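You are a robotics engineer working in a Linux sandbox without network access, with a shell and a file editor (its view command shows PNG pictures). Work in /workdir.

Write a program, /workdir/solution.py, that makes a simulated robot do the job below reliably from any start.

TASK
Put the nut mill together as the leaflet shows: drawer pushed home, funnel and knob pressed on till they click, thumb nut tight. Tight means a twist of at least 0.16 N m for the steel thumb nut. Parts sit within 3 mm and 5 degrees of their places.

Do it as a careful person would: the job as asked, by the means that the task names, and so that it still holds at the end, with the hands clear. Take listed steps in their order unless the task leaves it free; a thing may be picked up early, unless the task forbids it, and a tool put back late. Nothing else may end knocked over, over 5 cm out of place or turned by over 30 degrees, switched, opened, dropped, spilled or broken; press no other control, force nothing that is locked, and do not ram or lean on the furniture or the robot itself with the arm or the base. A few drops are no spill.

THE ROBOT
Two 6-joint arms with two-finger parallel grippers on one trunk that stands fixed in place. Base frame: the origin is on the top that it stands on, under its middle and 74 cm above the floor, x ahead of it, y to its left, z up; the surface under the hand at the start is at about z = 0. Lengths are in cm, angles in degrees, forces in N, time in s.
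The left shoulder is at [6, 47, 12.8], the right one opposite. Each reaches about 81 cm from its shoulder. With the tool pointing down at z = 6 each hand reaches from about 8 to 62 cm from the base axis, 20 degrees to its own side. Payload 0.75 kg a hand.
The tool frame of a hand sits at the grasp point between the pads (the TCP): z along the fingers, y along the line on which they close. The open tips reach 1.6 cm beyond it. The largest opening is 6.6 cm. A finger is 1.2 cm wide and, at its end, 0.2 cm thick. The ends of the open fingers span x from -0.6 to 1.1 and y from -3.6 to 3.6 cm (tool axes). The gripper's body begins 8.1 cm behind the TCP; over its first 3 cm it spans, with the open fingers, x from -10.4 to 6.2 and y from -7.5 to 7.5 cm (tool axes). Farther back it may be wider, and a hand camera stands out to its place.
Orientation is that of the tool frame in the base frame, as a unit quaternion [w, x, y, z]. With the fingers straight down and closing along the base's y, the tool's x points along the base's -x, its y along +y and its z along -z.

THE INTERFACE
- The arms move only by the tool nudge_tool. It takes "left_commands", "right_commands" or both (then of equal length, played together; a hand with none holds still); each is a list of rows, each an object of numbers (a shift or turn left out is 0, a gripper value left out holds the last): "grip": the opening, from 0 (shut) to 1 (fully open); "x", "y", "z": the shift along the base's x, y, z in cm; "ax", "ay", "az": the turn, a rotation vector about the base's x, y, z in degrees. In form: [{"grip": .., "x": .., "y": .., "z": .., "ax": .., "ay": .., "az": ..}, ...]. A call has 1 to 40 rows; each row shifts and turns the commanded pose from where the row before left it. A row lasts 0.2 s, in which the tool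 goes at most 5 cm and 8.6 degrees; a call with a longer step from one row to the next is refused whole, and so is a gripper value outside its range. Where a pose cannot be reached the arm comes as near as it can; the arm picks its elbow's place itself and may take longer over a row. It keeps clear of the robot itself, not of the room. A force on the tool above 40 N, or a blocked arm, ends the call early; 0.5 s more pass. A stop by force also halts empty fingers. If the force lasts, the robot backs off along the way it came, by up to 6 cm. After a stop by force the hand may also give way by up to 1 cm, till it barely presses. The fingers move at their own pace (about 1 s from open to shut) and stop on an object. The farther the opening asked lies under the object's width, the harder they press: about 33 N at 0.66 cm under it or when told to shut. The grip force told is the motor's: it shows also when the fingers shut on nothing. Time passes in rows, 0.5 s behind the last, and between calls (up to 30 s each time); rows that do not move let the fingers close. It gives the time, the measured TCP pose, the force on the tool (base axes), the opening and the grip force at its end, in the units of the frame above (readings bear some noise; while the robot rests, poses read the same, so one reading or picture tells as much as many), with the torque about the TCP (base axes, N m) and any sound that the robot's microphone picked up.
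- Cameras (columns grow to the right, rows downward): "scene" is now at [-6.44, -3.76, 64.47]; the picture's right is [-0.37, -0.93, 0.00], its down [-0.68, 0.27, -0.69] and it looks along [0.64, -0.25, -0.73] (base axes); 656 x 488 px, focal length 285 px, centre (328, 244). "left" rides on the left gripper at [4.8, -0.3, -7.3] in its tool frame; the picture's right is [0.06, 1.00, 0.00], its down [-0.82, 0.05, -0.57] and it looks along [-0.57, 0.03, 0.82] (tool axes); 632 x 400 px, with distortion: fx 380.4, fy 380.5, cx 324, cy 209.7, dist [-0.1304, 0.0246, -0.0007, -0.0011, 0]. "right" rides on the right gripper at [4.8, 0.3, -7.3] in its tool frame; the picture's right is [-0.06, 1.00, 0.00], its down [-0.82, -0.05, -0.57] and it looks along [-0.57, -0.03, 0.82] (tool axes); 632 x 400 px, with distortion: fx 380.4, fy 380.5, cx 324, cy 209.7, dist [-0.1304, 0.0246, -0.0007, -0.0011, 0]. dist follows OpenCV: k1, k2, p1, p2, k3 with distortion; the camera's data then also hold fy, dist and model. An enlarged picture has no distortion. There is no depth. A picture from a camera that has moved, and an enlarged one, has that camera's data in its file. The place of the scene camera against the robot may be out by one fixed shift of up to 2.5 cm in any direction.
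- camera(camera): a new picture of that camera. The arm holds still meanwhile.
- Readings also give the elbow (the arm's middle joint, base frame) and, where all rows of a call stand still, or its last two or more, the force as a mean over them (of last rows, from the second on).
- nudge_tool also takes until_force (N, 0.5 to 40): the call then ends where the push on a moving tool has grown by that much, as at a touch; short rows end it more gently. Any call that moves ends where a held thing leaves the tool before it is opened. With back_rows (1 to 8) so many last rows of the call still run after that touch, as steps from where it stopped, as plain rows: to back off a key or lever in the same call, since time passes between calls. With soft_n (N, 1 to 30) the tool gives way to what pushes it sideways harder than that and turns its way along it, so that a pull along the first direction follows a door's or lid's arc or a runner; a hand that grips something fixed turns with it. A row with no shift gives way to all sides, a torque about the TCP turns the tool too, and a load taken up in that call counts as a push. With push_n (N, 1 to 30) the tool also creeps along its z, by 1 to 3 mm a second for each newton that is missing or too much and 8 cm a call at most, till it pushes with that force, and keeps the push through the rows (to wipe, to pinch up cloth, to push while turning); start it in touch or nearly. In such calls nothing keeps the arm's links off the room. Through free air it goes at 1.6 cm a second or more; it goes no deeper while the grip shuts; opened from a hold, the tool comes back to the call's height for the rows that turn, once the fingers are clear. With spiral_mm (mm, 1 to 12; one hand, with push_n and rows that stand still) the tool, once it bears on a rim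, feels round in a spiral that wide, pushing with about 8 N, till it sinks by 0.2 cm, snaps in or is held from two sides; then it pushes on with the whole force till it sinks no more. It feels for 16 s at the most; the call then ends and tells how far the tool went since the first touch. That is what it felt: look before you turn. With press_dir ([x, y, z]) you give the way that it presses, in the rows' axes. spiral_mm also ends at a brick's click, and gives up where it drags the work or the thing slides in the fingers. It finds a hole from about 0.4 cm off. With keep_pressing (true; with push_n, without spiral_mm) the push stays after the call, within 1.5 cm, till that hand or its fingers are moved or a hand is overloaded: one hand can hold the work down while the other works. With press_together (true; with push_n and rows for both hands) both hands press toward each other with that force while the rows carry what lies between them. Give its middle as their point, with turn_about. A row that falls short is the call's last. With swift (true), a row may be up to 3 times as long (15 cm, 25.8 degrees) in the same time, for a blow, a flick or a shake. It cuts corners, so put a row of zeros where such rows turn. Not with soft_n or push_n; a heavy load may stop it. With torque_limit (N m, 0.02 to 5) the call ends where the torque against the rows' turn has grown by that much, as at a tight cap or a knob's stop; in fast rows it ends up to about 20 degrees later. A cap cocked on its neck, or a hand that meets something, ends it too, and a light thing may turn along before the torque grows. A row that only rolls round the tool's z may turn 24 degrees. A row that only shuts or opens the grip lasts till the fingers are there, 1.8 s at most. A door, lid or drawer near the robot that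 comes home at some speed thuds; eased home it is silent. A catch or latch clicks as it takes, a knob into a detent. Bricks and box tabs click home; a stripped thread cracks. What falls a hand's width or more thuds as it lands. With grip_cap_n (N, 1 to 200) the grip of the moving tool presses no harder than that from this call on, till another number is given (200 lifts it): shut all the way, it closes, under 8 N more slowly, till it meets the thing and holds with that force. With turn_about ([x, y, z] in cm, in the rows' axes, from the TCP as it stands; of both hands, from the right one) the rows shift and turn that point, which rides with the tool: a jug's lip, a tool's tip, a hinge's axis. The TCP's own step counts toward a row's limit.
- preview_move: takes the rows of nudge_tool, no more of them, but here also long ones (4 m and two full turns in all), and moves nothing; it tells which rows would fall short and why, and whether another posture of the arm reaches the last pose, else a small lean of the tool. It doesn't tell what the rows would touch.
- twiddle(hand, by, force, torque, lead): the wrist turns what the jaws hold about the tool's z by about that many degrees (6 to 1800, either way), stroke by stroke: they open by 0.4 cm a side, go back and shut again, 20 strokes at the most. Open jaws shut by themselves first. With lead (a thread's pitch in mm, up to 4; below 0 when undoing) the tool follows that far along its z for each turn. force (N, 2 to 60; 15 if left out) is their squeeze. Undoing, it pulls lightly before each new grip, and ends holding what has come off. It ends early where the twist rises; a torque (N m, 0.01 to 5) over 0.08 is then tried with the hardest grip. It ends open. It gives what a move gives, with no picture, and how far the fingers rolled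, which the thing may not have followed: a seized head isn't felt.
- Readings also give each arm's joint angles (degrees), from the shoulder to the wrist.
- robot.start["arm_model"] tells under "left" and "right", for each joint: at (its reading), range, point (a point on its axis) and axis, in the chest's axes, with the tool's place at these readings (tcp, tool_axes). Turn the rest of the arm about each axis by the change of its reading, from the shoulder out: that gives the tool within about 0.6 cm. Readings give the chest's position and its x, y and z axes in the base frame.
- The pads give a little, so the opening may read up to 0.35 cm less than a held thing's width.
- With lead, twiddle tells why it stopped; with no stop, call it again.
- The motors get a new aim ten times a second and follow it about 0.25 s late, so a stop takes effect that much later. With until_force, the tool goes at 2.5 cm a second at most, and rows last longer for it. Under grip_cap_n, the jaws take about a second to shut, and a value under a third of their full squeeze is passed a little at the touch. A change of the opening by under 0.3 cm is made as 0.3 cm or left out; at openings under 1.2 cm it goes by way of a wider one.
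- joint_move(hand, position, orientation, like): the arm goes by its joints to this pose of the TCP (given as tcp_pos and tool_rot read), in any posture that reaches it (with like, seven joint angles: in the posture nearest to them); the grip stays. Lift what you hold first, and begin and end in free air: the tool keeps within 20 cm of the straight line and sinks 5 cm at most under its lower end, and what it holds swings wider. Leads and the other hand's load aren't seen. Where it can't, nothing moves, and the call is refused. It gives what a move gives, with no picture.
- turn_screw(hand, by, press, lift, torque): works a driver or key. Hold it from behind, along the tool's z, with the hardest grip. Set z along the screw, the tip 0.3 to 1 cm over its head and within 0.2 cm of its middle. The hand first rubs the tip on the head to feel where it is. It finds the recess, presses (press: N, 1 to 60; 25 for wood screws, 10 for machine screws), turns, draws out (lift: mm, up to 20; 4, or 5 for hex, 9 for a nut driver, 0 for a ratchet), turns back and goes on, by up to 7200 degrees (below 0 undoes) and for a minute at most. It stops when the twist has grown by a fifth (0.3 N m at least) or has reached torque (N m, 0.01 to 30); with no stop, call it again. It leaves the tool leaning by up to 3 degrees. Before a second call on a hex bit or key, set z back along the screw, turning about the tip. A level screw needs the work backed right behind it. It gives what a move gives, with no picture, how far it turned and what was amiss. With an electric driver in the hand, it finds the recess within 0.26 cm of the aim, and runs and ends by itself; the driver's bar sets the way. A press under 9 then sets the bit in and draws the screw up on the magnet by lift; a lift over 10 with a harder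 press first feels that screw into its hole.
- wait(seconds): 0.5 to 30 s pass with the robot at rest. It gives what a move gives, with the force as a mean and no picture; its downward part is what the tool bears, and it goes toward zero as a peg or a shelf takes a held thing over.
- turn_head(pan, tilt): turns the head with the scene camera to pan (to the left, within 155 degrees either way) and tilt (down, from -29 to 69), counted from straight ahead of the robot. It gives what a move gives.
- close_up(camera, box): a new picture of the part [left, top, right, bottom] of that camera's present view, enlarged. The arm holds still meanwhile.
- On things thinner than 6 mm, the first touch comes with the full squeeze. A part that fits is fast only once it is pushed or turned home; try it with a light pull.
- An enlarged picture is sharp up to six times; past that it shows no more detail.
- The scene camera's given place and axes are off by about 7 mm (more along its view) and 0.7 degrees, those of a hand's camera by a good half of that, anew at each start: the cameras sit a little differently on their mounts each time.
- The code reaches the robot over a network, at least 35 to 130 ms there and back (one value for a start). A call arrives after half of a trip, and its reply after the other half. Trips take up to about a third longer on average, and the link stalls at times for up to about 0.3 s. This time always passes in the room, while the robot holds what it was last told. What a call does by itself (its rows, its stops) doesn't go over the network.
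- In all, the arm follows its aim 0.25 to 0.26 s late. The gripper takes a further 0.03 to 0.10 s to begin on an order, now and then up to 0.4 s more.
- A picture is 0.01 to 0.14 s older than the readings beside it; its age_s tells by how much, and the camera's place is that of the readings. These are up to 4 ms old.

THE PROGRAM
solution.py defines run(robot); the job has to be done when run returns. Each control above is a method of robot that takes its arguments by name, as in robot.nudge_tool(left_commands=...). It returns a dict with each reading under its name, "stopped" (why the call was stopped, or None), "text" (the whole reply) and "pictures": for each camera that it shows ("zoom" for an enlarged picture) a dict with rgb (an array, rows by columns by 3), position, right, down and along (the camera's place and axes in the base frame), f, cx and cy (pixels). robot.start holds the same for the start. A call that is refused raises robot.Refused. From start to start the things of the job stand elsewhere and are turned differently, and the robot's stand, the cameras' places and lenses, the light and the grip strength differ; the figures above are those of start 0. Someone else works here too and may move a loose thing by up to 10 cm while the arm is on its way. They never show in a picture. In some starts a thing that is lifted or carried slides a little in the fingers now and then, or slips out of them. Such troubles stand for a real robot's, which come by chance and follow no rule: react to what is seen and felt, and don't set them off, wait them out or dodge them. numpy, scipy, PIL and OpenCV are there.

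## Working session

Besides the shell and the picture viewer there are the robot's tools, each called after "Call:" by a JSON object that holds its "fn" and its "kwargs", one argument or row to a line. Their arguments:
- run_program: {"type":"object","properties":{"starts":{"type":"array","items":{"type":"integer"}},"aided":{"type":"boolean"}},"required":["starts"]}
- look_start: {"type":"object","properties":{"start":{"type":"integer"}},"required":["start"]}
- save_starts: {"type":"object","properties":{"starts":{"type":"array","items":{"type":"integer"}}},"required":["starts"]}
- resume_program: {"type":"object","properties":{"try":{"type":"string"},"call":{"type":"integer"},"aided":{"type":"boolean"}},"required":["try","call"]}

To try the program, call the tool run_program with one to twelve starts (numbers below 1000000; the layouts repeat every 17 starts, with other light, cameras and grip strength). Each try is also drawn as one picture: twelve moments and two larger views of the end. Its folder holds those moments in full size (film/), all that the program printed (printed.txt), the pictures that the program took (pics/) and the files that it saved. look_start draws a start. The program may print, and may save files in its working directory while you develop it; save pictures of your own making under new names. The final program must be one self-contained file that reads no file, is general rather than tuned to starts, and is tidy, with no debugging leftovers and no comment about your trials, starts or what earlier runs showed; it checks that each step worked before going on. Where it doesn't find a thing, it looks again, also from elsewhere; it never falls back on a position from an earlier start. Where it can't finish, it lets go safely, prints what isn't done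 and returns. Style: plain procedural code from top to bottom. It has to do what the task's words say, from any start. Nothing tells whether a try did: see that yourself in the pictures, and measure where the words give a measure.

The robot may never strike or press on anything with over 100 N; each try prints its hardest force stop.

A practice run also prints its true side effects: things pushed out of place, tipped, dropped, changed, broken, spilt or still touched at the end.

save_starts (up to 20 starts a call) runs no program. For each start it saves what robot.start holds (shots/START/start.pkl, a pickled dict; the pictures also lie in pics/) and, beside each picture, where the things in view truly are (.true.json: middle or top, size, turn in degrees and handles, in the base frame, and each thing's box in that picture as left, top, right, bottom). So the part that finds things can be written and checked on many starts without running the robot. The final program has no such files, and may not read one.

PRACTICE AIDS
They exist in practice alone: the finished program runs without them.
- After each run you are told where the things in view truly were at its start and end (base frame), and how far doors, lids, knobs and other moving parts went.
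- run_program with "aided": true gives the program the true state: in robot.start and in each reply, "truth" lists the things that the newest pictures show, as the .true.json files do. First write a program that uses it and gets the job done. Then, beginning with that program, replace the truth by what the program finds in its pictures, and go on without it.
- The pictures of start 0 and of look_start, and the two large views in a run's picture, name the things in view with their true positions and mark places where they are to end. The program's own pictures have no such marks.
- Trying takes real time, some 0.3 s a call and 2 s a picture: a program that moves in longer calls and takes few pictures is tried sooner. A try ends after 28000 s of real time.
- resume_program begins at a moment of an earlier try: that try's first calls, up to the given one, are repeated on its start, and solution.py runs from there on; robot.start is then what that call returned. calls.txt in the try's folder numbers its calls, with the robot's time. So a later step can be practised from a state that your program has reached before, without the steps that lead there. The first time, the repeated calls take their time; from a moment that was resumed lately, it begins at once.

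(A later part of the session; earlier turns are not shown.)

```bash
cd /workdir && cat src/e_*.py
```

```text
# ---------------------------------------------------------------- the arms
# Angles are waist, shoulder, elbow, forearm roll, wrist pitch and wrist roll. The motors' readings
# are off by arm.offsets, which is measured on the mill; all poses here are the true ones.

UPPER_ARM, ELBOW_OFFSET, FOREARM, HAND = 30.0, 5.955, 30.0, 19.97
JOINT_LOW = np.array([-120, -98, 27, -100, 15, -166])
JOINT_HIGH = np.array([120, 66, 172, 100, 121, 166])
JOINT_PLAY = np.array([0.14, 0.4, 0.18, 0.1, 0.12, 0.1])
REST = np.array([0.0, -18, 88, 0, 108, 0])
HAND_LIMIT, ELBOW_LIMIT = 59.8, 52.0
ROBOT = [lathe([(0, 0), (6.5, 0), (6.5, 1), (4, 3), (0, 3)], step=1.5),
         lathe([(0, 0), (2.5, 0), (2.5, 40), (0, 40)], step=1.5, place=turn(y=-13))] + [
    solid for y in (-47, 47) for solid in (
        lathe([(0, 0), (10.8, 0), (10.8, 2), (0, 2)], step=1.5, place=shift(6, y)),
        lathe([(0, 2), (7.5, 2), (7.5, 9), (5.5, 15), (0, 15)], step=1.5, place=shift(6, y)),
        block((-15, 0), (y - 6, y + 6), (0, 7), step=1.5))]
ROBOT_POINTS = surface_points(ROBOT, 1.5)


class Trouble(Exception):
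    """A step did not go as it should."""


class Surprise(Trouble):
    """A closer look calls for a new plan; nothing has been touched."""


def pose_of(reply, hand):
    w, x, y, z = reply[hand + '_tool_rot']
    return frame(reply[hand + '_tcp_pos'], Rotation.from_quat([x, y, z, w]).as_matrix())


def make_arm(job, hand):
    start = job.robot.start
    lens = make_view(start['pictures'][hand])
    mount = inverse(pose_of(start, hand)) @ lens.pose
    return SimpleNamespace(job=job, hand=hand, lens=lens, base=np.eye(4),
                           shoulder=np.array([6, 47 if hand == 'left' else -47, 12.82]),
                           offsets=np.zeros(6), lead=np.zeros(6), given_mount=mount, mount=mount,
                           sightings=[], finger_fit=None, held=None, grip=None, grasp=None, fitting=False, failed=[])


def other_arm(arm):
    return arm.job.left if arm is arm.job.right else arm.job.right


def links(arm, angles):
    """The frames of the forearm (at the elbow) and of the tool, by the motors' reckoning."""
    waist, shoulder, elbow, twist, pitch, roll = angles
    forearm = shift(*arm.shoulder) @ turn(z=waist) @ turn(y=shoulder) @ shift(ELBOW_OFFSET, 0, UPPER_ARM) @ turn(y=elbow)
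    return forearm, forearm @ shift(z=FOREARM) @ turn(z=twist) @ turn(y=pitch) @ turn(z=roll) @ shift(z=HAND)


def link_angles(arm, pose):
    """The joint angles for a tool pose, with the arm stretched toward it if it is too far."""
    x, y, z = pose[:3, 3] - HAND * pose[:3, 2] - arm.shoulder
    out, upper = np.hypot(x, y), np.hypot(UPPER_ARM, ELBOW_OFFSET)
    span = min(np.hypot(out, z), upper + FOREARM - 0.1)
    rise = np.arctan2(out, z) - np.arccos((upper ** 2 + span ** 2 - FOREARM ** 2) / (2 * upper * span))
    bend = np.pi - np.arccos((upper ** 2 + FOREARM ** 2 - span ** 2) / (2 * upper * FOREARM))
    waist, crook = np.degrees(np.arctan2(y, x)), np.arctan2(ELBOW_OFFSET, UPPER_ARM)
    wrist = (turn(z=waist) @ turn(y=np.degrees(rise + bend)))[:3, :3].T @ pose[:3, :3]
    return np.r_[waist, np.degrees([rise - crook, bend + crook, np.arctan2(wrist[1, 2], wrist[0, 2]),
                                    np.arccos(np.clip(wrist[2, 2], -1, 1)), np.arctan2(wrist[2, 1], -wrist[2, 0])])]


def angles_for(arm, pose):
    return link_angles(arm, inverse(arm.base) @ pose) - arm.offsets


def pose_at(arm, angles):
    return arm.base @ links(arm, angles + arm.offsets)[1]


def angles_now(arm):
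    return link_angles(arm, pose_of(arm.job.reply, arm.hand))


def tool(arm):
    return pose_at(arm, angles_now(arm))


def opening(arm):
    return arm.job.reply[arm.hand + '_gripper_width']


def overreach(arm, angles):
    """How far a joint is beyond its range, or the elbow too far out to the side."""
    return max(0.0, *(JOINT_LOW - angles), *(angles - JOINT_HIGH), abs(links(arm, angles)[0][1, 3]) - ELBOW_LIMIT)


def play_rows(arm, path, may_stop=False, **options):
    """Move on from where the arm is through these joint angles, one row each.

    A joint only follows once its aim leads it by its play, so the aim jumps where a joint turns round.
    """
    aims, lead, last = [angles_now(arm)], arm.lead, angles_now(arm)
    for angles in path:
        moving = np.abs(angles - last) > 0.04
        lead, last = np.where(moving, np.sign(angles - last) * JOINT_PLAY, lead), np.where(moving, angles, last)
        aims.append(angles + lead - arm.lead)
    poses = [links(arm, angles)[1] for angles in aims + aims[-1:]]
    rows = [dict(zip(('x', 'y', 'z', 'ax', 'ay', 'az'),
                     map(float, np.r_[new[:3, 3] - old[:3, 3], numbers(new @ inverse(old))[3:]])))
            for old, new in zip(poses, poses[1:])]
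    for first in range(0, len(rows), 40):
        call(arm.job, 'nudge_tool', **{arm.hand + '_commands': rows[first:first + 40]}, **options)
        if arm.job.reply['stopped']:
            arm.lead = np.zeros(6)
            if 'left the tool' in arm.job.reply['stopped']:
                arm.held = None
            elif may_stop:
                return False
            raise Trouble(f"the {arm.hand} arm was stopped: {arm.job.reply['stopped']}")
    arm.lead = np.clip(lead + path[-1] - angles_now(arm), -JOINT_PLAY, JOINT_PLAY)
    return True


def call(job, control, **arguments):
    """Use a control and keep its readings, and whether it was heard to click."""
    try:
        reply = getattr(job.robot, control)(**arguments)
    except job.robot.Refused as refusal:
        raise Trouble(f'{control} was refused: {refusal}') from None
    job.reply = {**job.reply, **reply}
    heard = ' '.join(line for line in reply['text'].splitlines() if line.startswith('heard'))
    job.clicks += 'click' in heard or 'snap' in heard
    return reply


def set_opening(arm, width, **options):
    call(arm.job, 'nudge_tool', **{arm.hand + '_commands': [{'grip': float(np.clip(width / FULL_OPENING, 0, 1))}]},
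         **options)


def between(start, goal, share):
    """The pose part of the way along the straight line."""
    rotation = turn(*share * numbers(goal @ inverse(start))[3:])[:3, :3] @ start[:3, :3]
    return frame(start[:3, 3] + share * (goal[:3, 3] - start[:3, 3]), rotation)


def glide(arm, goal, step=1.5, **options):
    """Go along the straight line to a pose, `step` a row."""
    start = tool(arm)
    count = 1 + int(max(np.linalg.norm(goal[:3, 3] - start[:3, 3]) / step,
                        np.linalg.norm(numbers(goal @ inverse(start))[3:]) / 5))
    path = [angles_for(arm, between(start, goal, (i + 1) / count)) for i in range(count)]
    return play_rows(arm, path, **options)


def settle(arm, goal, point=(0, 0, TIP), aside=0.05, height=0.2, tries=16):
    """Work against the joints' friction till this point of the tool is where the goal has it."""
    aim = moved(tool(arm), point)
    for left in range(tries, -1, -1):
        now, angles = tool(arm), angles_now(arm)
        miss = moved(goal, point) - moved(now, point)
        sideways, turned = np.hypot(*miss[:2]), np.linalg.norm(numbers(goal @ inverse(now))[3:])
        if abs(miss[2]) < height and turned < 1.0 and sideways < max(aside, 0.2):
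            if sideways < aside:
                return True
            wrist = moved(now, (0, 0, -HAND))
            lever = moved(now, point) - wrist
            swing = turn(*np.degrees(np.cross(lever, miss * [1, 1, 0]) / dot(lever, lever)))
            step = angles_for(arm, shift(*wrist) @ swing @ shift(*-wrist) @ now) - angles
        else:
            step = angles_for(arm, goal) - angles
        if not left or np.linalg.norm(aim - moved(now, point)) > 1.3:
            break
        angles += np.clip(step, -2, 2)
        aim += moved(pose_at(arm, angles), point) - moved(now, point)
        play_rows(arm, [angles])
    return False


def force(arm):
    return np.array(arm.job.reply[arm.hand + '_wrist_force'])


def advance(arm, goal, way, step, loose=0.0, ease=0.6):
    """Step along `way` to a pose, within `loose` of the line; False where something holds the tool back.

    The joints are soft, so how far the tool falls behind is a measure of its push: some 15 N a centimetre.
    Of that push the share `ease` is taken off again at a stop.
    """
    behind = 0.0
    for _ in range(80):
        now = tool(arm)
        left = (goal - now)[:3, 3] @ way
        if left < 0.08:
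            return True
        on_line, stride = shift(*-left * way) @ goal, min(step, left + 0.05)
        share = max(0.0, 1 - loose / (pose_gap(now, on_line) + 1e-6))
        glide(arm, shift(*stride * way) @ between(now, on_line, share), 0.5)
        behind = max(0.0, behind + stride - (tool(arm) - now)[:3, 3] @ way)
        push = -force(arm) @ way
        if behind + 0.05 * push > 0.85 and (push > 8 or behind > 1.4):
            break
    glide(arm, shift(*-ease * behind * way) @ tool(arm))
    return False


# ---------------------------------------------------------------- keeping clear of things

FOREARM_HULL = np.array([[(-3.5, 3.5, -4, 4, 0), (-3.5, 3.5, -4, 4, FOREARM)]], float)


def obstacles(job, without=None):
    clouds = [moved(pose, POINTS[name])
              for name, pose in job.place.items() if name != without]
    return np.vstack(clouds + [moved(job.mill, MILL_POINTS), job.clutter])


def hull_distance(hulls, points):
    """The least distance from the points to the hulls; below zero if one lies inside."""
    if not len(points):
        return np.inf
    back, front = hulls[:, :1], hulls[:, 1:]
    share = np.clip((points[:, 2] - back[..., 4]) / (front[..., 4] - back[..., 4]), 0, 1)
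    x0, x1, y0, y1 = np.moveaxis(back[..., :4] + share[..., None] * (front - back)[..., :4], -1, 0)
    x, y, z = points.T
    gaps = np.stack([np.maximum(x0 - x, x - x1), np.maximum(y0 - y, y - y1),
                     np.maximum(back[..., 4] - z, z - front[..., 4])])
    return np.min(np.linalg.norm(np.maximum(gaps, 0), axis=0) + np.minimum(gaps.max(0), 0))


def loaded_hulls(arm):
    """The hand's hulls as it is now, with boxes round the pieces of what it holds."""
    hulls = list(hand_hulls(opening(arm), arm.job.margin))
    if arm.held is not None:
        cloud = moved(arm.grip, POINTS[arm.held])
        cells = np.floor((cloud - cloud.min(0)) / 4) @ [1, 10, 100]
        for piece in (cloud[cells == cell] for cell in np.unique(cells)):
            (x0, y0, z0), (x1, y1, z1) = piece.min(0) - 0.1, piece.max(0) + 0.1
            hulls.append([(x0, x1, y0, y1, z0), (x0, x1, y0, y1, z1)])
    return np.array(hulls)


def clearance(arm, angles, hulls, points, low=False, leeway=0.0):
    """How far hand and forearm keep from the points, the room's sides and, unless working low, the table."""
    if overreach(arm, angles) > leeway:
        return -np.inf
    forearm, pose = (arm.base @ each for each in links(arm, angles + arm.offsets))
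    corners = moved(pose, hulls[..., [[0, 2, 4], [0, 3, 4], [1, 2, 4], [1, 3, 4]]].reshape(-1, 3))
    if low and corners[:, 2].min() < -0.05:
        return -np.inf
    local = moved(inverse(pose), points)
    near = (np.abs(local[:, :2]).max(1) < 16) & (local[:, 2] < hulls[..., 4].max() + 4)
    high = points[:, 2] > min(forearm[2, 3], pose[2, 3] - HAND * pose[2, 2]) - 8
    return min(4.0, 4.0 if low else corners[:, 2].min(), HAND_LIMIT - np.abs(corners[:, 1]).max(),
               hull_distance(hulls, local[near]), hull_distance(FOREARM_HULL, moved(inverse(forearm), points[high])))


def raised(arm, angles, height):
    """Joint angles that take the tool up to this height, as nearly as the arm can."""
    pose = pose_at(arm, angles)
    pose = shift(z=max(0.0, height - pose[2, 3])) @ pose
    inward = unit((arm.shoulder - pose[:3, 3]) * [1, 1, 0])
    for _ in range(30):
        higher = angles_for(arm, pose)
        if higher[2] < 35:
            pose = shift(*inward) @ pose
        elif abs(links(arm, higher)[0][1, 3]) > ELBOW_LIMIT - 0.3:
            pose = shift(*-inward) @ pose
        else:
            break
    higher[5] = angles[5] + wrap(higher[5] - angles[5])
    return np.clip(higher, JOINT_LOW, JOINT_HIGH)


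def joint_line(arm, start, goal, step=3.0, swing=6.2):
    """Rows from one set of joint angles to another, slow at both ends."""
    poses = [links(arm, each)[1] for each in np.linspace(start, goal, 9)]
    pace = max(max(np.linalg.norm(b[:3, 3] - a[:3, 3]) / step, np.linalg.norm(numbers(inverse(a) @ b)[3:]) / swing)
               for a, b in zip(poses, poses[1:]))
    steps = np.r_[0.4, np.ones(int(8 * pace)), 0.6, 0.25]
    return list(start + np.outer(np.cumsum(steps) / steps.sum(), goal - start))


def path_is_clear(arm, path, hulls, points, margin):
    """Whether the rows keep a margin from things, or near their ends as much as those do."""
    ends = [angles_now(arm), path[-1]]
    leeway = overreach(arm, ends[0]) + 0.3
    rooms = [max(clearance(arm, end, hulls, points, leeway=leeway), -1.0) - 0.3 for end in ends]
    for angles in path:
        away = [pose_gap(pose_at(arm, end), pose_at(arm, angles)) for end in ends]
        need = min(margin, *(room + 0.2 * max(0.0, gone - 4) for room, gone in zip(rooms, away)))
        if away[0] > 2 and clearance(arm, angles, hulls, points, leeway=leeway) < need:
            return False
    return True


def clear_path(arm, goal):
    """A clear path to these joint angles, direct if it can be, else over the top of things; or None."""
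    start, hulls, points = angles_now(arm), loaded_hulls(arm), obstacles(arm.job)
    routes = [[]]
    for height in (12, 18, 24, 29, 34):
        up, down = raised(arm, start, height), raised(arm, goal, height)
        routes += [[up], [down], [up, down]]
    routes += [[up, np.r_[up[0], REST[1:]], np.r_[down[0], REST[1:]], down]]
    for margin, step in ((3.0, 3.0), (1.2, 1.5), (0.2, 1.0)):
        for route in routes:
            stops = [start, *route, goal]
            path = [row for a, b in zip(stops, stops[1:]) if np.abs(b - a).max() > 0.01
                    for row in joint_line(arm, a, b, step)] + [goal]
            if path_is_clear(arm, path, hulls, points, margin):
                return path
    return None


def plan_path(arm, goal):
    path = clear_path(arm, goal)
    if path is None:
        raise Trouble(f'the {arm.hand} arm has no clear way')
    return path


def travel(arm, goal, **options):
    """Go by a clear path to a pose."""
    play_rows(arm, plan_path(arm, angles_for(arm, goal)), **options)


def stand_back(arm):
    """Take the arm to its own side, out of the scene camera's sight."""
    hulls, points = loaded_hulls(arm), obstacles(arm.job)
    inward = -np.sign(arm.shoulder[1])
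    rests = [REST + (inward * waist, 0, 0, 0, 0, roll) for waist in (0, 12) for roll in (0, 90, -90)]
    rest = max(rests, key=lambda angles: clearance(arm, angles, hulls, points))
    if np.abs(angles_now(arm) - rest)[:5].max() > 3:
        play_rows(arm, plan_path(arm, rest))
```

```bash
cd /workdir && cat src/f_*.py src/g_*.py
```

```text
# ---------------------------------------------------------------- looking

def box_around(view, points, most):
    """The part of a camera's view that shows these points, enlarged `most` times at most."""
    spots = pixels(view, points)
    low, high = np.clip([spots.min(0), spots.max(0)], 0, view.size)
    half = view.size / 2 / np.clip(np.min(view.size / (high - low + 1)), 1, most)
    middle = np.clip((low + high) / 2, half, view.size - half)
    return [int(value) for value in np.r_[middle - half, middle + half]]


def photograph(job, camera, box=None):
    if box is None:
        return make_view(call(job, 'camera', camera=camera)['pictures'][camera])
    return make_view(call(job, 'close_up', camera=camera, box=box)['pictures']['zoom'])


def padded(points, margin):
    return np.vstack([points + margin * way for way in np.r_[np.eye(3), -np.eye(3)]])


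def things_in_sight(job, without=None):
    return [(MILL, job.mill)] + [(SHAPES[name], pose) for name, pose in job.place.items() if name != without]


def arm_blockers(arm):
    """Boxes round an arm and what it holds, for telling what they hide from the scene camera."""
    angles = angles_now(arm) + arm.offsets
    forearm, pose = (arm.base @ each for each in links(arm, angles))
    upper = arm.base @ shift(*arm.shoulder) @ turn(z=angles[0]) @ turn(y=angles[1])
    hand = [block(*((hull[:, i].min(), hull[:, i + 1].max()) for i in (0, 2)), hull[:, 4], step=1.0)
            for hull in loaded_hulls(arm)]
    return [(hand, pose), ([block((-4, 4), (-5, 5), (-4, FOREARM + 3), step=2.0)], forearm),
            ([block((-4, 9), (-5.5, 5.5), (-4, UPPER_ARM + 3), step=2.0)], upper)]


def scene_view(job, points=None, most=5.5):
    """A picture from the scene camera, enlarged on the points if there are any."""
    view = photograph(job, 'scene', None if points is None else box_around(job.overview, points, most))
    view.pose = job.scene_fix @ view.pose
    view.blockers = [(ROBOT, np.eye(4))] + arm_blockers(job.left) + arm_blockers(job.right)
    return view


def lens_at(arm, pose):
    """The hand camera's view, without a picture, for this pose of the tool."""
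    lens = arm.lens
    return SimpleNamespace(pose=pose @ arm.mount, size=lens.size, focal=lens.focal, centre=lens.centre, dist=lens.dist)


def hand_view(arm, points=None, most=3.0):
    """A picture from a hand's camera, enlarged on the points if there are any."""
    view = photograph(arm.job, arm.hand, None if points is None else box_around(lens_at(arm, tool(arm)), points, most))
    view.angles, view.tool = angles_now(arm), tool(arm)
    view.pose = view.tool @ arm.mount
    fingers = finger_screens(opening(arm))
    view.blockers = [(fingers, view.tool)]
    for piece in fingers:
        rim = np.vstack([np.linspace(a, b, 12) for a, b in zip(piece.corners, np.roll(piece.corners, -1, 0))])
        cv2.fillPoly(view.free, [pixels(view, moved(view.tool, rim)).astype(np.int32)], 0.0)
    view.free = cv2.erode(view.free, np.ones((9, 9)))
    return view


def ground_spot(view, spots, height):
    """Where the sight lines through these pixels meet a level plane."""
    flat = (np.asarray(spots, float).reshape(-1, 2) - view.centre) / view.focal
    if view.dist is not None:
        flat = cv2.undistortPoints(flat[:, None], np.eye(3), np.asarray(view.dist, float))[:, 0]
    rays = np.c_[flat, np.ones(len(flat))] @ view.pose[:3, :3].T
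    return view.pose[:3, 3] + rays * (height - view.pose[2, 3]) / np.minimum(rays[:, 2:], -0.05)


def viewpoints(arm, target, distances, tilts, leans, margin):
    """The clear joint angles from which the hand's camera looks at a point, leaning away from the shoulder."""
    hulls, points, found = loaded_hulls(arm), obstacles(arm.job), []
    across = unit(np.cross(target - arm.shoulder, (0, 0, 1)))
    for distance, tilt, outward, yaw in itertools.product(distances, tilts, leans, range(0, 360, 20)):
        spot = moved(arm.mount, distance * unit(np.array([0, -0.15, 1])))
        pose = shift(*target) @ turn(*outward * across) @ turn(z=yaw) @ turn(y=180 + tilt) @ shift(*-spot)
        if clearance(arm, angles_for(arm, pose), hulls, points) >= margin:
            found.append(angles_for(arm, pose))
    return found


# ---------------------------------------------------------------- the mill, and calibration on it

def upright(pose, z=0.0):
    return standing(*pose[:2, 3], heading(pose), z)


def mill_view(job):
    return scene_view(job, padded(moved(job.mill, MILL_POINTS), 0.5))


def mill_shape(job):
    return MILL + placed(SHAPES['funnel'], SEATS['funnel']) * ('funnel' in job.fitted)


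def sight_mill(view, shape, guess, yaws, radius):
    """The best fit of the mill to a view whose direction may be out by `radius` pixels."""
    fits = []
    for _, pose, (right, down) in slide_search(view, shape, [guess @ turn(z=yaw) for yaw in yaws], radius, 3, keep=5):
        swing = view.pose @ turn(*np.degrees([-down / view.focal[1], right / view.focal[0], 0])) @ inverse(view.pose)
        fits.append(fit_shape([view], shape, swing @ pose, [2, 2, 2, 5, 5, 5], reaches=(12, 12, 8, 5, 3, 3)))
        if fits[-1].support > 0.85:
            break
    return best_fit(fits)


def spot_mill(job):
    """The red mill's pose as the scene camera sees it, or None."""
    job.overview = view = scene_view(job)
    red, green, blue = np.moveaxis(view.soft, 2, 0)
    mask = (red > 1.9 * green + 4) & (green < 1.4 * blue + 6)
    _, _, stats, middles = cv2.connectedComponentsWithStats(mask.astype(np.uint8))
    for blob in 1 + np.argsort(-stats[1:, cv2.CC_STAT_AREA])[:3]:
        guess = standing(*ground_spot(view, middles[blob], 7.0)[0, :2])
        close = scene_view(job, padded(moved(guess, MILL_POINTS), 5))
        fit = sight_mill(close, mill_shape(job), guess, range(-180, 180, 6), 70)
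        if fit.support > 0.6:
            return fit.pose
    return None


def find_mill(job):
    """Turn the head till it sees the mill, and take the mill to stand level on the table."""
    job.scene_fix = np.eye(4)
    for pan, tilt in ((-12, 60), (-35, 55), (15, 55)):
        call(job, 'turn_head', pan=pan, tilt=tilt)
        seen = spot_mill(job)
        if seen is not None:
            job.mill = upright(seen)
            return align_scene_camera(job)
    raise Trouble('the mill is not to be seen')


def refind_mill(job):
    """Make sure of the mill's pose, which may have been moved."""
    if not follow_mill(job, mill_view(job), 7.0):
        seen = spot_mill(job)
        if seen is None:
            raise Trouble('the mill is not to be seen')
        move_mill(job, upright(seen))


def follow_mill(job, view, height):
    """Measure the mill anew, as seen at this height of its shaft; False if it is not where it was."""
    blockers = view.blockers
    view.blockers = blockers + things_in_sight(job)[1:]
    fit = best_fit(fit_shape([view], mill_shape(job), job.mill, [0.5, 0.5, 0.05, 0.1, 0.1, 1.5], reaches,
                             about=job.mill @ shift(z=height)) for reaches in ((5, 3, 3), (20, 12, 8, 5, 3, 3)))
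    view.blockers = blockers
    if fit.support > 0.55 and fit.count > 200:
        move_mill(job, upright(fit.pose @ shift(z=height)))
    return fit.support > 0.45 or fit.count < 100


def move_mill(job, pose):
    for name in job.fitted:
        job.place[name] = pose @ inverse(job.mill) @ job.place[name]
    job.mill = pose


def align_scene_camera(job):
    """Correct the scene camera's pose so that it sees the mill where the hand does."""
    view = scene_view(job, padded(moved(job.mill, MILL_POINTS), 4))
    first = sight_mill(view, MILL, job.mill, (-3, 0, 3), 90).pose
    fit = fit_shape([view], MILL, job.mill, [2, 2, 2, 0.7, 0.7, 0.7], (5, 3, 3), about=view.pose, first=first)
    if fit.support < 0.6:
        raise Trouble('the scene camera does not show the mill where the hand sees it')
    job.scene_fix = job.mill @ inverse(fit.pose) @ job.scene_fix
    job.overview = scene_view(job)


def whitener(fit, shift_floor, turn_floor):
    """The matrix that scales a pose error by how well the fit knows each of its directions."""
    spread = np.linalg.inv(fit.know) + np.diag(np.repeat([shift_floor, turn_floor], 3) ** 2)
    return np.linalg.cholesky(np.linalg.inv(spread)).T


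def sight_fingers(arm):
    """Measure where the camera sits on the hand by the outline of the fingers."""
    set_opening(arm, 4.6)
    view = photograph(arm.job, arm.hand)
    view.pose, shape = arm.given_mount, finger_edges(opening(arm))
    set_opening(arm, FULL_OPENING)
    fits = [fit_shape([view], shape, np.eye(4), [0.5] * 3 + [0.6] * 3, (20, 14, 8, 5, 3, 3), about=view.pose,
                      first=shift(x, y)) for x in (-0.4, 0, 0.4) for y in (-0.4, 0, 0.4)]
    fit = best_fit(fits)
    if fit.support > 0.7:
        arm.finger_fit = inverse(fit.pose) @ view.pose, whitener(fit, 0.02, 0.1)


def calibrate(arm):
    """Solve for the joints' offsets and the camera's mount that explain all sightings of the mill."""
    job = arm.job
    base_doubt, mill_doubt = ([0.3, 0.3, 0.3], [3.0] * 3) if arm is job.right else ([2.0, 0.3, 0.3], [1e-3] * 3)
    doubt = np.r_[base_doubt, np.repeat([0.15, 0.5, 0.5, 1.0, 2.5], 3), mill_doubt]

    def residuals(x):
        base, mount, mill = motion(x[:6]), arm.given_mount @ motion(x[6:12]), arm.first_mill @ standing(*x[18:])
        errors = [weight @ numbers(inverse(base @ links(arm, angles + x[12:18])[1] @ mount @ seen) @ mill)
                  for angles, seen, weight in arm.sightings]
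        if arm.finger_fit is not None:
            errors.append(arm.finger_fit[1] @ numbers(inverse(mount) @ arm.finger_fit[0]))
        return np.concatenate(errors + [x / doubt])

    arm.unknowns = x = least_squares(residuals, arm.unknowns, loss='soft_l1', f_scale=2, x_scale=doubt, max_nfev=15).x
    arm.base, arm.mount, arm.offsets = motion(x[:6]), arm.given_mount @ motion(x[6:12]), x[12:18]
    job.mill = arm.first_mill @ standing(*x[18:])


def calibrate_arm(arm, count):
    """Look at the mill from several well spread postures, and calibrate the arm on that."""
    job = arm.job
    arm.first_mill, arm.unknowns, arm.sightings = job.mill, np.zeros(21), []
    leans = (0,) if arm is job.right else (0, 15, 30)
    choices = [angles for angles in viewpoints(arm, moved(job.mill, (-2, 0, 8)), (22, 29, 36), (-25, 0, 25), leans, 3.9)
               if pose_at(arm, angles)[2, 3] > 23]
    visited = [angles_now(arm)]
    for _ in range(2 * count):
        if len(arm.sightings) >= count or not choices:
            break
        apart = [min(np.linalg.norm((angles - old) * [2, 2, 2, 2, 2, 1]) for old in visited) for angles in choices]
        visited.append(choices.pop(int(np.argmax(apart) if arm.sightings else np.argmin(apart))))
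        path = clear_path(arm, visited[-1])
        if path is None:
            continue
        play_rows(arm, path)
        if arm.finger_fit is None:
            sight_fingers(arm)
        view = hand_view(arm)
        fit = sight_mill(view, MILL, job.mill, (-6, -3, 0, 3, 6), 90 if len(arm.sightings) < 2 else 40)
        if fit.support > 0.7:
            arm.sightings.append((view.angles, inverse(view.pose) @ fit.pose, whitener(fit, 0.03, 0.1)))
            calibrate(arm)
    if len(arm.sightings) < count - 2:
        raise Trouble(f'the {arm.hand} hand could not make out the mill')


# ---------------------------------------------------------------- finding the parts

WORK_AREA = np.array([[-3.0, -58.0], [58.0, 30.0]])
HEAP_SLOPE = 1.4
TABLE, WARM, DARK, PALE = range(4)
WARM_PARTS = ('drawer', 'bush', 'knob')


def in_work_area(points):
    return np.all((WORK_AREA[0] < points[..., :2]) & (points[..., :2] < WORK_AREA[1]), axis=-1)


def table_grid(low, high, step):
    x, y = np.meshgrid(np.arange(low[0], high[0], step), np.arange(low[1], high[1], step), indexing='ij')
    return np.dstack([x, y, 0 * x])


def silhouette(view, things, grow=0.0):
    """The pixels that these things cover, each of their solids taken `grow` larger."""
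    mask = np.zeros(view.rgb.shape[:2], np.uint8)
    for shape, pose in things:
        for solid in shape:
            if solid.kind in ('block', 'lathe'):
                spots = pixels(view, padded(moved(pose @ solid.place, solid.rows[:, :3]), grow))
                cv2.fillConvexPoly(mask, cv2.convexHull(np.round(spots).astype(np.int32)), 1)
    return mask > 0


def tones(view, known):
    """For each pixel whether it has the table's colour, in light or in shade, or a warm, dark or pale one."""
    spots = pixels(view, table_grid(*WORK_AREA, 1.0).reshape(-1, 3))
    spots = spots[in_picture(view, spots)]
    spots = spots[colours((~known).astype(np.float32), spots) > 0.9]
    logs = np.log(view.soft + 6)
    table = colours(logs, spots)
    for _ in range(3):
        tint = np.abs((table - np.median(table, 0)) @ [1, 0, -1])
        table = table[tint <= np.quantile(tint, 0.75)]
    red, green, blue = np.moveaxis(logs - np.median(table, 0), 2, 0)
    odd = np.hypot((red - green) / 0.1, (blue - green) / 0.15) + np.maximum(-green - 0.6, green - 0.3).clip(0) * 3
    return np.select([known | (odd < 1), red - blue > 0.15, green < -0.55], [TABLE, WARM, DARK], PALE)


def stands_free(tone, mask):
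    """Whether some table shows round these pixels, as it does not round a drawing on a sheet."""
    inner, outer = (cv2.dilate(mask.astype(np.uint8), np.ones((size, size))) > 0 for size in (5, 11))
    return np.mean(tone[outer & ~inner] == TABLE) > 0.25


def tidied(mask, gap):
    """A mask without its specks and with its narrow gaps closed."""
    solid = ndimage.binary_opening(mask, np.ones((2, 2)))
    return cv2.morphologyEx(solid.astype(np.uint8), cv2.MORPH_CLOSE, np.ones((gap, gap)))


def fit_near(view, name, pose, radius, yaws=None, sink=0.05):
    """The best fit of a part that rests as in this pose, turned by one of the yaws and within a radius of it."""
    shape, middle = SHAPES[name], moved(pose, POINTS[name].mean(0))
    scale = view.focal[0] / np.linalg.norm(middle - view.pose[:3, 3])
    shrink, fits = max(1, round(scale / (14 if np.ptp(POINTS[name]) < 6 else 8))), []
    yaws = yaws or (range(-8, 9, 2) if PERIOD[name] else [0])
    turned = [shift(*middle) @ turn(z=yaw) @ shift(*-middle) @ pose for yaw in yaws]
    for _, guess, slide in slide_search(view, shape, turned, radius * scale, shrink):
        spot = ground_spot(view, pixels(view, middle) + slide, middle[2])[0]
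        fits.append(fit_shape([view], shape, shift(*spot - middle) @ guess, [1, 1, sink, 0, 0, 10 * (len(yaws) > 1)],
                              (3 * shrink + 3, 2 * shrink + 2, 4, 3), about=shift(*spot)))
    return best_fit(fits)


def spun(view, name, fit):
    """A fit of a nearly round part, turned to where its lugs or its square show best."""
    if name in ('ring', 'cone') and fit.support > 0.4:
        body, marks = SHAPES[name][:1], [solid for solid in SHAPES[name] if solid.kind == 'block']
        sight = SimpleNamespace(**{**vars(view), 'blockers': view.blockers + [(body, fit.pose)]})
        turns = [fit_shape([sight], marks, fit.pose @ turn(z=wrap(yaw, PERIOD[name])), [0, 0, 0, 0, 0, 3], (5, 3))
                 for yaw in range(0, PERIOD[name], 5)]
        best = max(turns, key=lambda each: (each.support - 0.5) * each.count + 2 * (each is turns[0]))
        fit.pose = best.pose
    return fit


def missing_parts(job):
    return [name for name in SEATS if name not in (*job.place, job.left.held, job.right.held)]


def spot_part(job, view, name, patch):
    """The best fit of a part to a patch of the table; its support counts for less where little of it shows."""
    centre = POINTS[name].mean(0)
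    eye = view.pose[:3, 3]
    spot = patch.mean(0) + (eye - patch.mean(0)) * centre[2] / eye[2]
    radius = np.linalg.norm(patch - patch.mean(0), axis=1).max() + 1.0 + centre[2]
    fit = fit_near(view, name, shift(*spot - centre), radius, range(0, PERIOD[name] or 1, 10))
    if fit.support > 0.4:
        fit = spun(view, name, best_fit([fit, fit_near(view, name, fit.pose, 1.0)]))
        whole = len(visible_edges(SimpleNamespace(**{**vars(view), 'blockers': []}), SHAPES[name], fit.pose).point)
        fit.support *= min(1.0, 0.5 + fit.count / (whole + 1)) * in_work_area(fit.pose[:3, 3])
    return fit


def patches(view, tone):
    """The patches of one tone in the work area, as points on the table: large ones first, but huge ones last."""
    found = []
    for shade in (WARM, DARK, PALE):
        count, labels = cv2.connectedComponents(tidied(tone == shade, 5))
        for label in range(1, count):
            patch = ground_spot(view, np.argwhere(labels == label)[:, ::-1], 0.0)
            each = (np.linalg.norm(patch.mean(0) - view.pose[:3, 3]) / view.focal[0]) ** 2
            inside = patch[in_work_area(patch)]
            if len(inside) * each > 0.4 and stands_free(tone, labels == label):
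                found.append((len(patch) * each, shade, inside, each))
    return [item[1:] for item in sorted(found, key=lambda item: (item[0] > 200, -item[0]))]


def spot_parts(job, view, look):
    """Look closely, by `look`, at each patch in the view that is not table, for the parts that are missing."""
    tone = tones(view, silhouette(view, view.blockers + things_in_sight(job), 0.35) | (view.free < 1))
    for shade, patch, pixel_area in patches(view, tone):
        close = None
        while True:
            spots = np.round(pixels(view, patch)).astype(int).clip(0, view.size - 1)
            patch = patch[~silhouette(view, things_in_sight(job), 0.35)[spots[:, 1], spots[:, 0]]]
            names = [name for name in missing_parts(job) if (name in WARM_PARTS) == (shade == WARM)
                     and len(patch) * pixel_area > 0.3 + 0.015 * np.ptp(POINTS[name]) ** 2]
            if not names:
                break
            close = close or look(padded(patch, 2.5))
            sight = SimpleNamespace(**{**vars(close), 'blockers': close.blockers + things_in_sight(job),
                                       'free': close.free * ~silhouette(close, things_in_sight(job), 0.1)})
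            fits = {name: spot_part(job, sight, name, patch) for name in names}
            fits = {name: fit for name, fit in fits.items()
                    if fit.support > 0.7 and stands_free(tone, silhouette(view, [(SHAPES[name], fit.pose)]))}
            if not fits:
                break
            name = max(fits, key=lambda each: fits[each].support)
            job.place[name] = fits[name].pose


def map_clutter(job):
    """Take what else stands on the table for heaps that rise from their near edges, and keep their points."""
    view, step = job.overview, 1.0
    low, eye = np.array([-4.0, -56.0]), view.pose[:3, 3]
    ground = table_grid(low, (108, 66), step)
    spots = pixels(view, ground)
    known = silhouette(view, view.blockers + things_in_sight(job), 0.6)
    strange, covered = (colours(mask.astype(np.float32), spots) > 0.5 for mask in (tones(view, known) > 0, known))
    heaps = tidied(strange & in_picture(view, spots), 5)
    _, labels, stats, _ = cv2.connectedComponentsWithStats(heaps)
    areas = stats[labels, cv2.CC_STAT_AREA] * heaps * step ** 2
    large = areas > 300
    for _ in range(30):
        large |= covered & (cv2.dilate(large.astype(np.uint8), np.ones((1, 3))) > 0)
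    heaps = large | (areas > 15)
    points = ground[heaps]
    inward, depth, inside = unit((eye - points) * [1, 1, 0]), np.full(len(points), step / 2), np.ones(len(points), bool)
    for distance in np.arange(step, 75, step):
        cells = np.round(((points + distance * inward)[:, :2] - low) / step).astype(int)
        inside &= heaps[tuple(np.clip(cells, 0, np.array(heaps.shape) - 1).T)]
        depth += step * inside
    away = np.linalg.norm((eye - points)[:, :2], axis=1)
    points = points + (eye - points) * (depth / (away + eye[2] / HEAP_SLOPE))[:, None]
    points = points[points[:, 0] < 72]
    job.clutter = np.vstack([points[np.unique(np.round(points / 1.5), axis=0, return_index=True)[1]], ROBOT_POINTS])


def survey(job, parts=True):
    """With both hands out of the way, find anew the loose parts and the clutter that the scene camera sees."""
    stand_back(job.right)
    stand_back(job.left)
    job.overview = scene_view(job)
    if parts:
        for name, pose in list(job.place.items()):
            others = job.overview.blockers + things_in_sight(job, without=name)
            covered = hidden(others, moved(pose, POINTS[name]), job.overview.pose[:3, 3]).mean()
            if covered < 0.3 and name not in job.fitted and short_of_seat(job, name) is None:
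                del job.place[name]
        spot_parts(job, scene_view(job, table_grid(*WORK_AREA, 4.0).reshape(-1, 3)), lambda points: scene_view(job, points))
    map_clutter(job)


def cells_in_sight(job, arm, angles, cells):
    lens = lens_at(arm, pose_at(arm, angles))
    spots = pixels(lens, cells)
    seen = in_picture(lens, spots, 25) & (spots[:, 1] < lens.centre[1])
    seen &= np.linalg.norm(cells - lens.pose[:3, 3], axis=1) < 45
    seen[seen] = ~hidden(things_in_sight(job), cells[seen], lens.pose[:3, 3])
    return seen


def search(job, names):
    """Look for these parts with the hands' cameras, first where the scene camera cannot see."""
    cells = table_grid(*WORK_AREA, 1.5).reshape(-1, 3) + (0, 0, 0.3)
    taken = hidden(things_in_sight(job) + [(ROBOT, np.eye(4))], cells, (30, -15, 1e4))
    cells = cells[~taken & (KDTree(job.clutter[:, :2]).query(cells[:, :2])[0] > 1.5)]
    doubt = np.where(hidden(things_in_sight(job), cells, job.overview.pose[:3, 3]), 1.0, 0.05)
    neighbours = KDTree(cells).query_ball_point(cells, 6)
    for _ in range(14):
        if all(name in job.place for name in names):
            return survey(job, parts=False)
        middle = np.argmax([doubt[near].sum() for near in neighbours])
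        options = [(doubt[cells_in_sight(job, arm, angles, cells)].sum() / (1 + (arm is job.left)), arm, angles)
                   for arm in (job.right, job.left) if arm.sightings and arm.held is None
                   for angles in viewpoints(arm, cells[middle], (24, 32), (-30, -15, 0, 15), (0, 20), 2.5)
                   if pose_at(arm, angles)[2, 3] > 14]
        doubt[neighbours[middle]] *= 0.5
        for _, arm, angles in sorted(options, key=lambda option: -option[0])[:6]:
            path = clear_path(arm, angles)
            if path:
                stand_back(other_arm(arm))
                play_rows(arm, path)
                set_opening(arm, FULL_OPENING)
                view = hand_view(arm)
                view.blockers.append((ROBOT, np.eye(4)))
                spot_parts(job, view, lambda points: hand_view(arm, points, most=2.0))
                doubt[cells_in_sight(job, arm, angles, cells)] *= 0.02
                break
    if not all(name in job.place for name in names):
        raise Trouble('the ' + ' and '.join(name for name in names if name not in job.place) + ' cannot be found')
```

```bash
cd /workdir && cat src/h_*.py
```

```text
# ---------------------------------------------------------------- choosing a hold

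HOVER = 6.0
DOWN = np.array([0, 0, -1.0])


def turned_seats(job, name):
    """The poses in which a part is in its place."""
    seat = job.mill @ SEATS[name]
    if name == 'crank' and 'cone' in job.fitted:
        seat = seat @ turn(z=wrap(heading(job.place['cone']) - heading(seat), 90))
    if name == 'knob' and 'crank' in job.fitted:
        seat = job.place['crank'] @ PIN
    return [seat @ turn(z=yaw) for yaw in range(0, 360, PERIOD[name] or 20)]


def nearest_seat(job, name, pose):
    return min(turned_seats(job, name), key=lambda seat: abs(wrap(heading(seat) - heading(pose))))


def short_of_seat(job, name, pose=None):
    """How far out along its way in a part sits on the mill; None if it is elsewhere."""
    pose = job.place[name] if pose is None else pose
    x, y, z = moved(inverse(turned_seats(job, name)[0]), pose[:3, 3])
    if name == 'drawer':
        return -x if -10 < x < 1 and np.hypot(y, z) < 0.8 else None
    return z if np.hypot(x, y) < 0.7 and -1 < z < ENTRY[name] + 0.1 else None


def way_in(name, seat):
    """The poses through which a part is led, from above to where it is let go."""
    if name == 'drawer':
        return [seat @ shift(-13, 0, 3), seat @ shift(-11.6, 0, 0.1), seat @ shift(-5.5, 0, 0.1)]
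    heights = ENTRY[name] + (3.5 if name == 'knob' else 2.0), ENTRY[name], 2.7 if name == 'bush' else 0.0
    return [seat @ shift(z=height) for height in heights]


def strain(arm, poses, width, points, least):
    """How awkward these poses of the tool are; infinite if one is barred."""
    hulls, worst = hand_hulls(width, arm.job.margin), 0.0
    for pose in poses:
        angles = angles_for(arm, pose)
        room = clearance(arm, angles, hulls, points, low=True)
        if room < least:
            return np.inf
        spare = np.minimum(angles - JOINT_LOW, JOINT_HIGH - angles)
        worst = max(worst, 2 * np.exp(-spare / 8).sum() + abs(angles[5]) / 150 + 3 * max(0.0, 1 - room))
    return worst


def pick_strain(arm, pose, grasp, points, least=0.3):
    """How awkward it is to take a part so, counting against it holds like those that have failed."""
    at = pose @ grasp.pose
    cost = strain(arm, [at, at @ shift(z=-2.5), shift(z=4) @ at], grasp.opening, points, least)
    if np.isinf(cost):
        return cost
    cost += 2 * sum(pose_gap(at, failed) < 3.5 for failed in arm.failed)
    return cost + strain(arm, [at @ shift(z=-HOVER)], FULL_OPENING, points, 2.5 * least) / 2


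def best_seat(arm, name, grip, width, least=0.0):
    """The least strain of fitting a part that sits so in the hand, and the seat for that."""
    points = obstacles(arm.job, without=name)
    return min(((strain(arm, [pose @ inverse(grip) for pose in way_in(name, seat)], width, points, least), seat)
                for seat in turned_seats(arm.job, name)), key=lambda item: item[0])


def fitting_grasp(job, name, pose):
    """The best hold in which the right hand can take a part from this pose and fit it, or None."""
    arm, best, least = job.right, None, np.inf
    points = np.vstack([obstacles(job, without=name), moved(pose, POINTS[name])])
    options = [(grasp.cost + pick_strain(arm, pose, grasp, points), grasp) for grasp in grasps(name, True)]
    for cost, grasp in sorted(options, key=lambda item: item[0]):
        if cost >= least or (best is not None and not PERIOD[name] and name != 'funnel'):
            break
        cost += best_seat(arm, name, inverse(grasp.pose), grasp.width)[0]
        if cost < least:
            best, least = grasp, cost
    return best


def free_spots(job, name):
    """Standing poses on bare table in front of the mill, the roomiest first."""
    others = obstacles(job, without=name)[:, :2]
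    middle = (POINTS[name].min(0) + POINTS[name].max(0)) * [0.5, 0.5, 0]
    radius = np.linalg.norm((POINTS[name] - middle)[:, :2], axis=1).max()
    spots = []
    for x, y in itertools.product(range(6, 40, 3), range(-42, 9, 3)):
        room = np.linalg.norm(others - (x, y), axis=1).min() - radius
        front = 15 if 'drawer' in job.fitted else 28
        along, across, _ = moved(inverse(job.mill), (x, y, 0))
        if room > 2.0 and not (-front - radius < along < 7 + radius and abs(across) < 9 + radius):
            spots.append((np.hypot(x - 15, y + 8) / 12 - min(room, 5), x, y))
    yaws = range(0, PERIOD[name] or 360, 30)
    return [[standing(x, y, yaw) @ shift(*-middle) for yaw in yaws] for _, x, y in sorted(spots)]


def plan_relay(job, name):
    """An arm, a hold and a free spot by which a part can be brought to where it can be fitted from; or None."""
    pose, others = job.place[name], obstacles(job, without=name)
    points = np.vstack([others, moved(pose, POINTS[name])])
    options = [(grasp.cost + pick_strain(arm, pose, grasp, points) + (arm is job.left), arm, grasp)
               for arm in (job.right, job.left) if arm.sightings for grasp in grasps(name, False)]
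    options = sorted((option for option in options if np.isfinite(option[0])), key=lambda option: option[0])
    spots = free_spots(job, name)[:40]
    for _, arm, grasp in options[:12] + options[12::4]:
        for choices in spots:
            costs = [pick_strain(arm, spot, grasp, others) for spot in choices]
            for index in np.argsort(costs)[:3]:
                if costs[index] < 4 and fitting_grasp(job, name, choices[index]) is not None:
                    return arm, grasp, choices[index]
    return None


# ---------------------------------------------------------------- taking and putting down

def look_closely(arm, name):
    """Refine a part's pose with the hand's camera."""
    job, pose = arm.job, arm.job.place[name]
    view = hand_view(arm, padded(moved(pose, POINTS[name]), 1.8))
    view.blockers += things_in_sight(job, without=name)
    fit = fit_near(view, name, pose, 1.5, sink=0.25)
    if fit.support < 0.7 and name in ('drawer', 'crank'):
        turned = fit_near(view, name, pose, 8.0, range(0, 360, 10))
        fit = best_fit([fit, turned if turned.support < 0.4 else fit_near(view, name, turned.pose, 1.0)])
    if fit.support < 0.5:
        del job.place[name]
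        raise Trouble(f'the {name} is not where it was')
    job.place[name] = spun(view, name, fit).pose


def measure_grip(arm):
    """Measure how the part sits between the fingers, in which it may have slid."""
    name, shape = arm.held, SHAPES[arm.held]
    view = hand_view(arm, padded(moved(tool(arm) @ arm.grip, POINTS[name]), 1.0))
    view.blockers += things_in_sight(arm.job)
    pads, expected = view.tool @ PADS, view.tool @ arm.grip
    spins = name in ('ring', 'cone')
    fit = best_fit(fit_shape([view], shape, expected, [0.3, 0.04, 0.15, 1.0, 3.0, 4.0 if spins else 0.5], reaches, pads)
                   for reaches in ((6, 4, 3), (12, 8, 5, 3), (24, 16, 10, 6, 4, 3)))
    if fit.support < 0.85:
        slides = [shift(z=-0.3), shift(z=0.4), shift(z=0.9), shift(0.4), shift(-0.4), turn(x=5), turn(x=-5),
                  *(turn(y=pitch) for pitch in (-18, -7, 7, 18))]
        slid = best_fit(fit_shape([view], shape, expected, [0.5, 0.1, 0.5, 4, 8, 6 if spins else 2],
                                  (20, 14, 10, 6, 4, 3), pads, pads @ slide @ inverse(pads) @ expected) for slide in slides)
        fit = slid if slid.support > fit.support + 0.05 else fit
    if opening(arm) < 0.5 * arm.grasp.width - 0.3 or (name == 'funnel' and fit.support < 0.4):
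        arm.held = None
        raise Trouble(f'the {name} is not in the hand')
    if fit.support > 0.45:
        arm.grip = inverse(view.tool) @ spun(view, name, fit).pose
    return fit


def squared_up(grip, grasp, name):
    """A part's pose in the hand once the closing fingers have centred and aligned it."""
    x, _, z, _, pitch, spin = numbers(inverse(PADS) @ grip @ grasp.pose @ PADS)
    return PADS @ motion([x, 0, z, 0, pitch, spin * (name in ('ring', 'cone'))]) @ inverse(grasp.closed @ PADS)


def close_on(arm, name, grasp):
    """Go to a part, look at it and close the fingers on it in this hold."""
    job = arm.job
    stand_back(other_arm(arm))
    planned, arm.fitting = job.place[name] @ grasp.pose, False
    travel(arm, planned @ shift(z=-HOVER))
    if opening(arm) < FULL_OPENING - 0.3:
        set_opening(arm, FULL_OPENING)
    look_closely(arm, name)
    pose = shift(z=max(0.0, -job.place[name][2, 3])) @ job.place[name]
    if pose_gap(planned, pose @ grasp.pose) > 2.5 or np.isinf(pick_strain(arm, pose, grasp, obstacles(job), 0.05)):
        raise Surprise(f'the {name} needs another hold')
    goal = job.place[name] @ grasp.pose
    arm.failed.append(goal)
    set_opening(arm, grasp.opening)
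    glide(arm, goal @ shift(z=-grasp.approach))
    settle(arm, goal @ shift(z=0.3 - grasp.approach), aside=0.15, height=0.3, tries=4)
    if not advance(arm, goal @ shift(z=-0.2), goal[:3, 2], 0.8):
        raise Trouble(f'the fingers met something on their way to the {name}')
    settle(arm, goal, aside=0.1, height=0.15)
    set_opening(arm, 0.0, grip_cap_n=200)
    arm.held, arm.grasp, arm.grip = name, grasp, squared_up(inverse(tool(arm)) @ job.place.pop(name), grasp, name)


def take(arm, name, grasp):
    """Take a part in this hold and lift it clear."""
    lift = 7.0 if short_of_seat(arm.job, name) is None else max(7.0, ENTRY[name] + 1.5)
    close_on(arm, name, grasp)
    glide(arm, shift(z=lift) @ tool(arm))
    measure_grip(arm)
    arm.failed.pop()


def carrying(arm, pose):
    """The tool's pose that has the held part at this pose."""
    return pose @ inverse(arm.grip)


def let_go(arm, distance):
    """Open the fingers and draw them off the part."""
    name, pose = arm.held, tool(arm) @ arm.grip
    arm.job.place[name], arm.held = pose, None
    set_opening(arm, min(opening(arm) + 1.2, FULL_OPENING))
    back_off(arm, distance)


def back_off(arm, distance):
    glide(arm, tool(arm) @ shift(z=-distance), step=1.0)


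def put_down(arm, wanted=None):
    """Put what the hand holds down on the wanted spot or, failing that, on the next handy one."""
    name, points = arm.held, obstacles(arm.job)

    def awkward(spot):
        return strain(arm, [carrying(arm, shift(z=z) @ spot) for z in (0.3, 4)] + [carrying(arm, spot) @ shift(z=-5)],
                      opening(arm) + 1.2, points, 0.2)

    if wanted is None:
        measure_grip(arm)
    for choices in [[wanted]] * (wanted is not None) + free_spots(arm.job, name):
        spot = min(choices, key=awkward)
        if awkward(spot) < 4:
            travel(arm, carrying(arm, shift(z=4) @ spot))
            measure_grip(arm)
        if awkward(spot) < 4:
            glide(arm, carrying(arm, shift(z=1.2) @ spot))
            advance(arm, carrying(arm, spot), DOWN, 0.3)
            let_go(arm, arm.grasp.approach + 2)
            arm.job.place[name] = upright(arm.job.place[name])
            return
    raise Trouble(f'there is no free spot for the {name}')


def relay(job, name):
    """Bring a part to a free spot within easy reach of the right hand, with less margin where room is scarce."""
    try:
        for job.margin in MARGINS:
            plan = plan_relay(job, name)
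            if plan is not None:
                arm, grasp, spot = plan
                take(arm, name, grasp)
                put_down(arm, spot)
                return True
        return False
    finally:
        job.margin = MARGINS[0]
```

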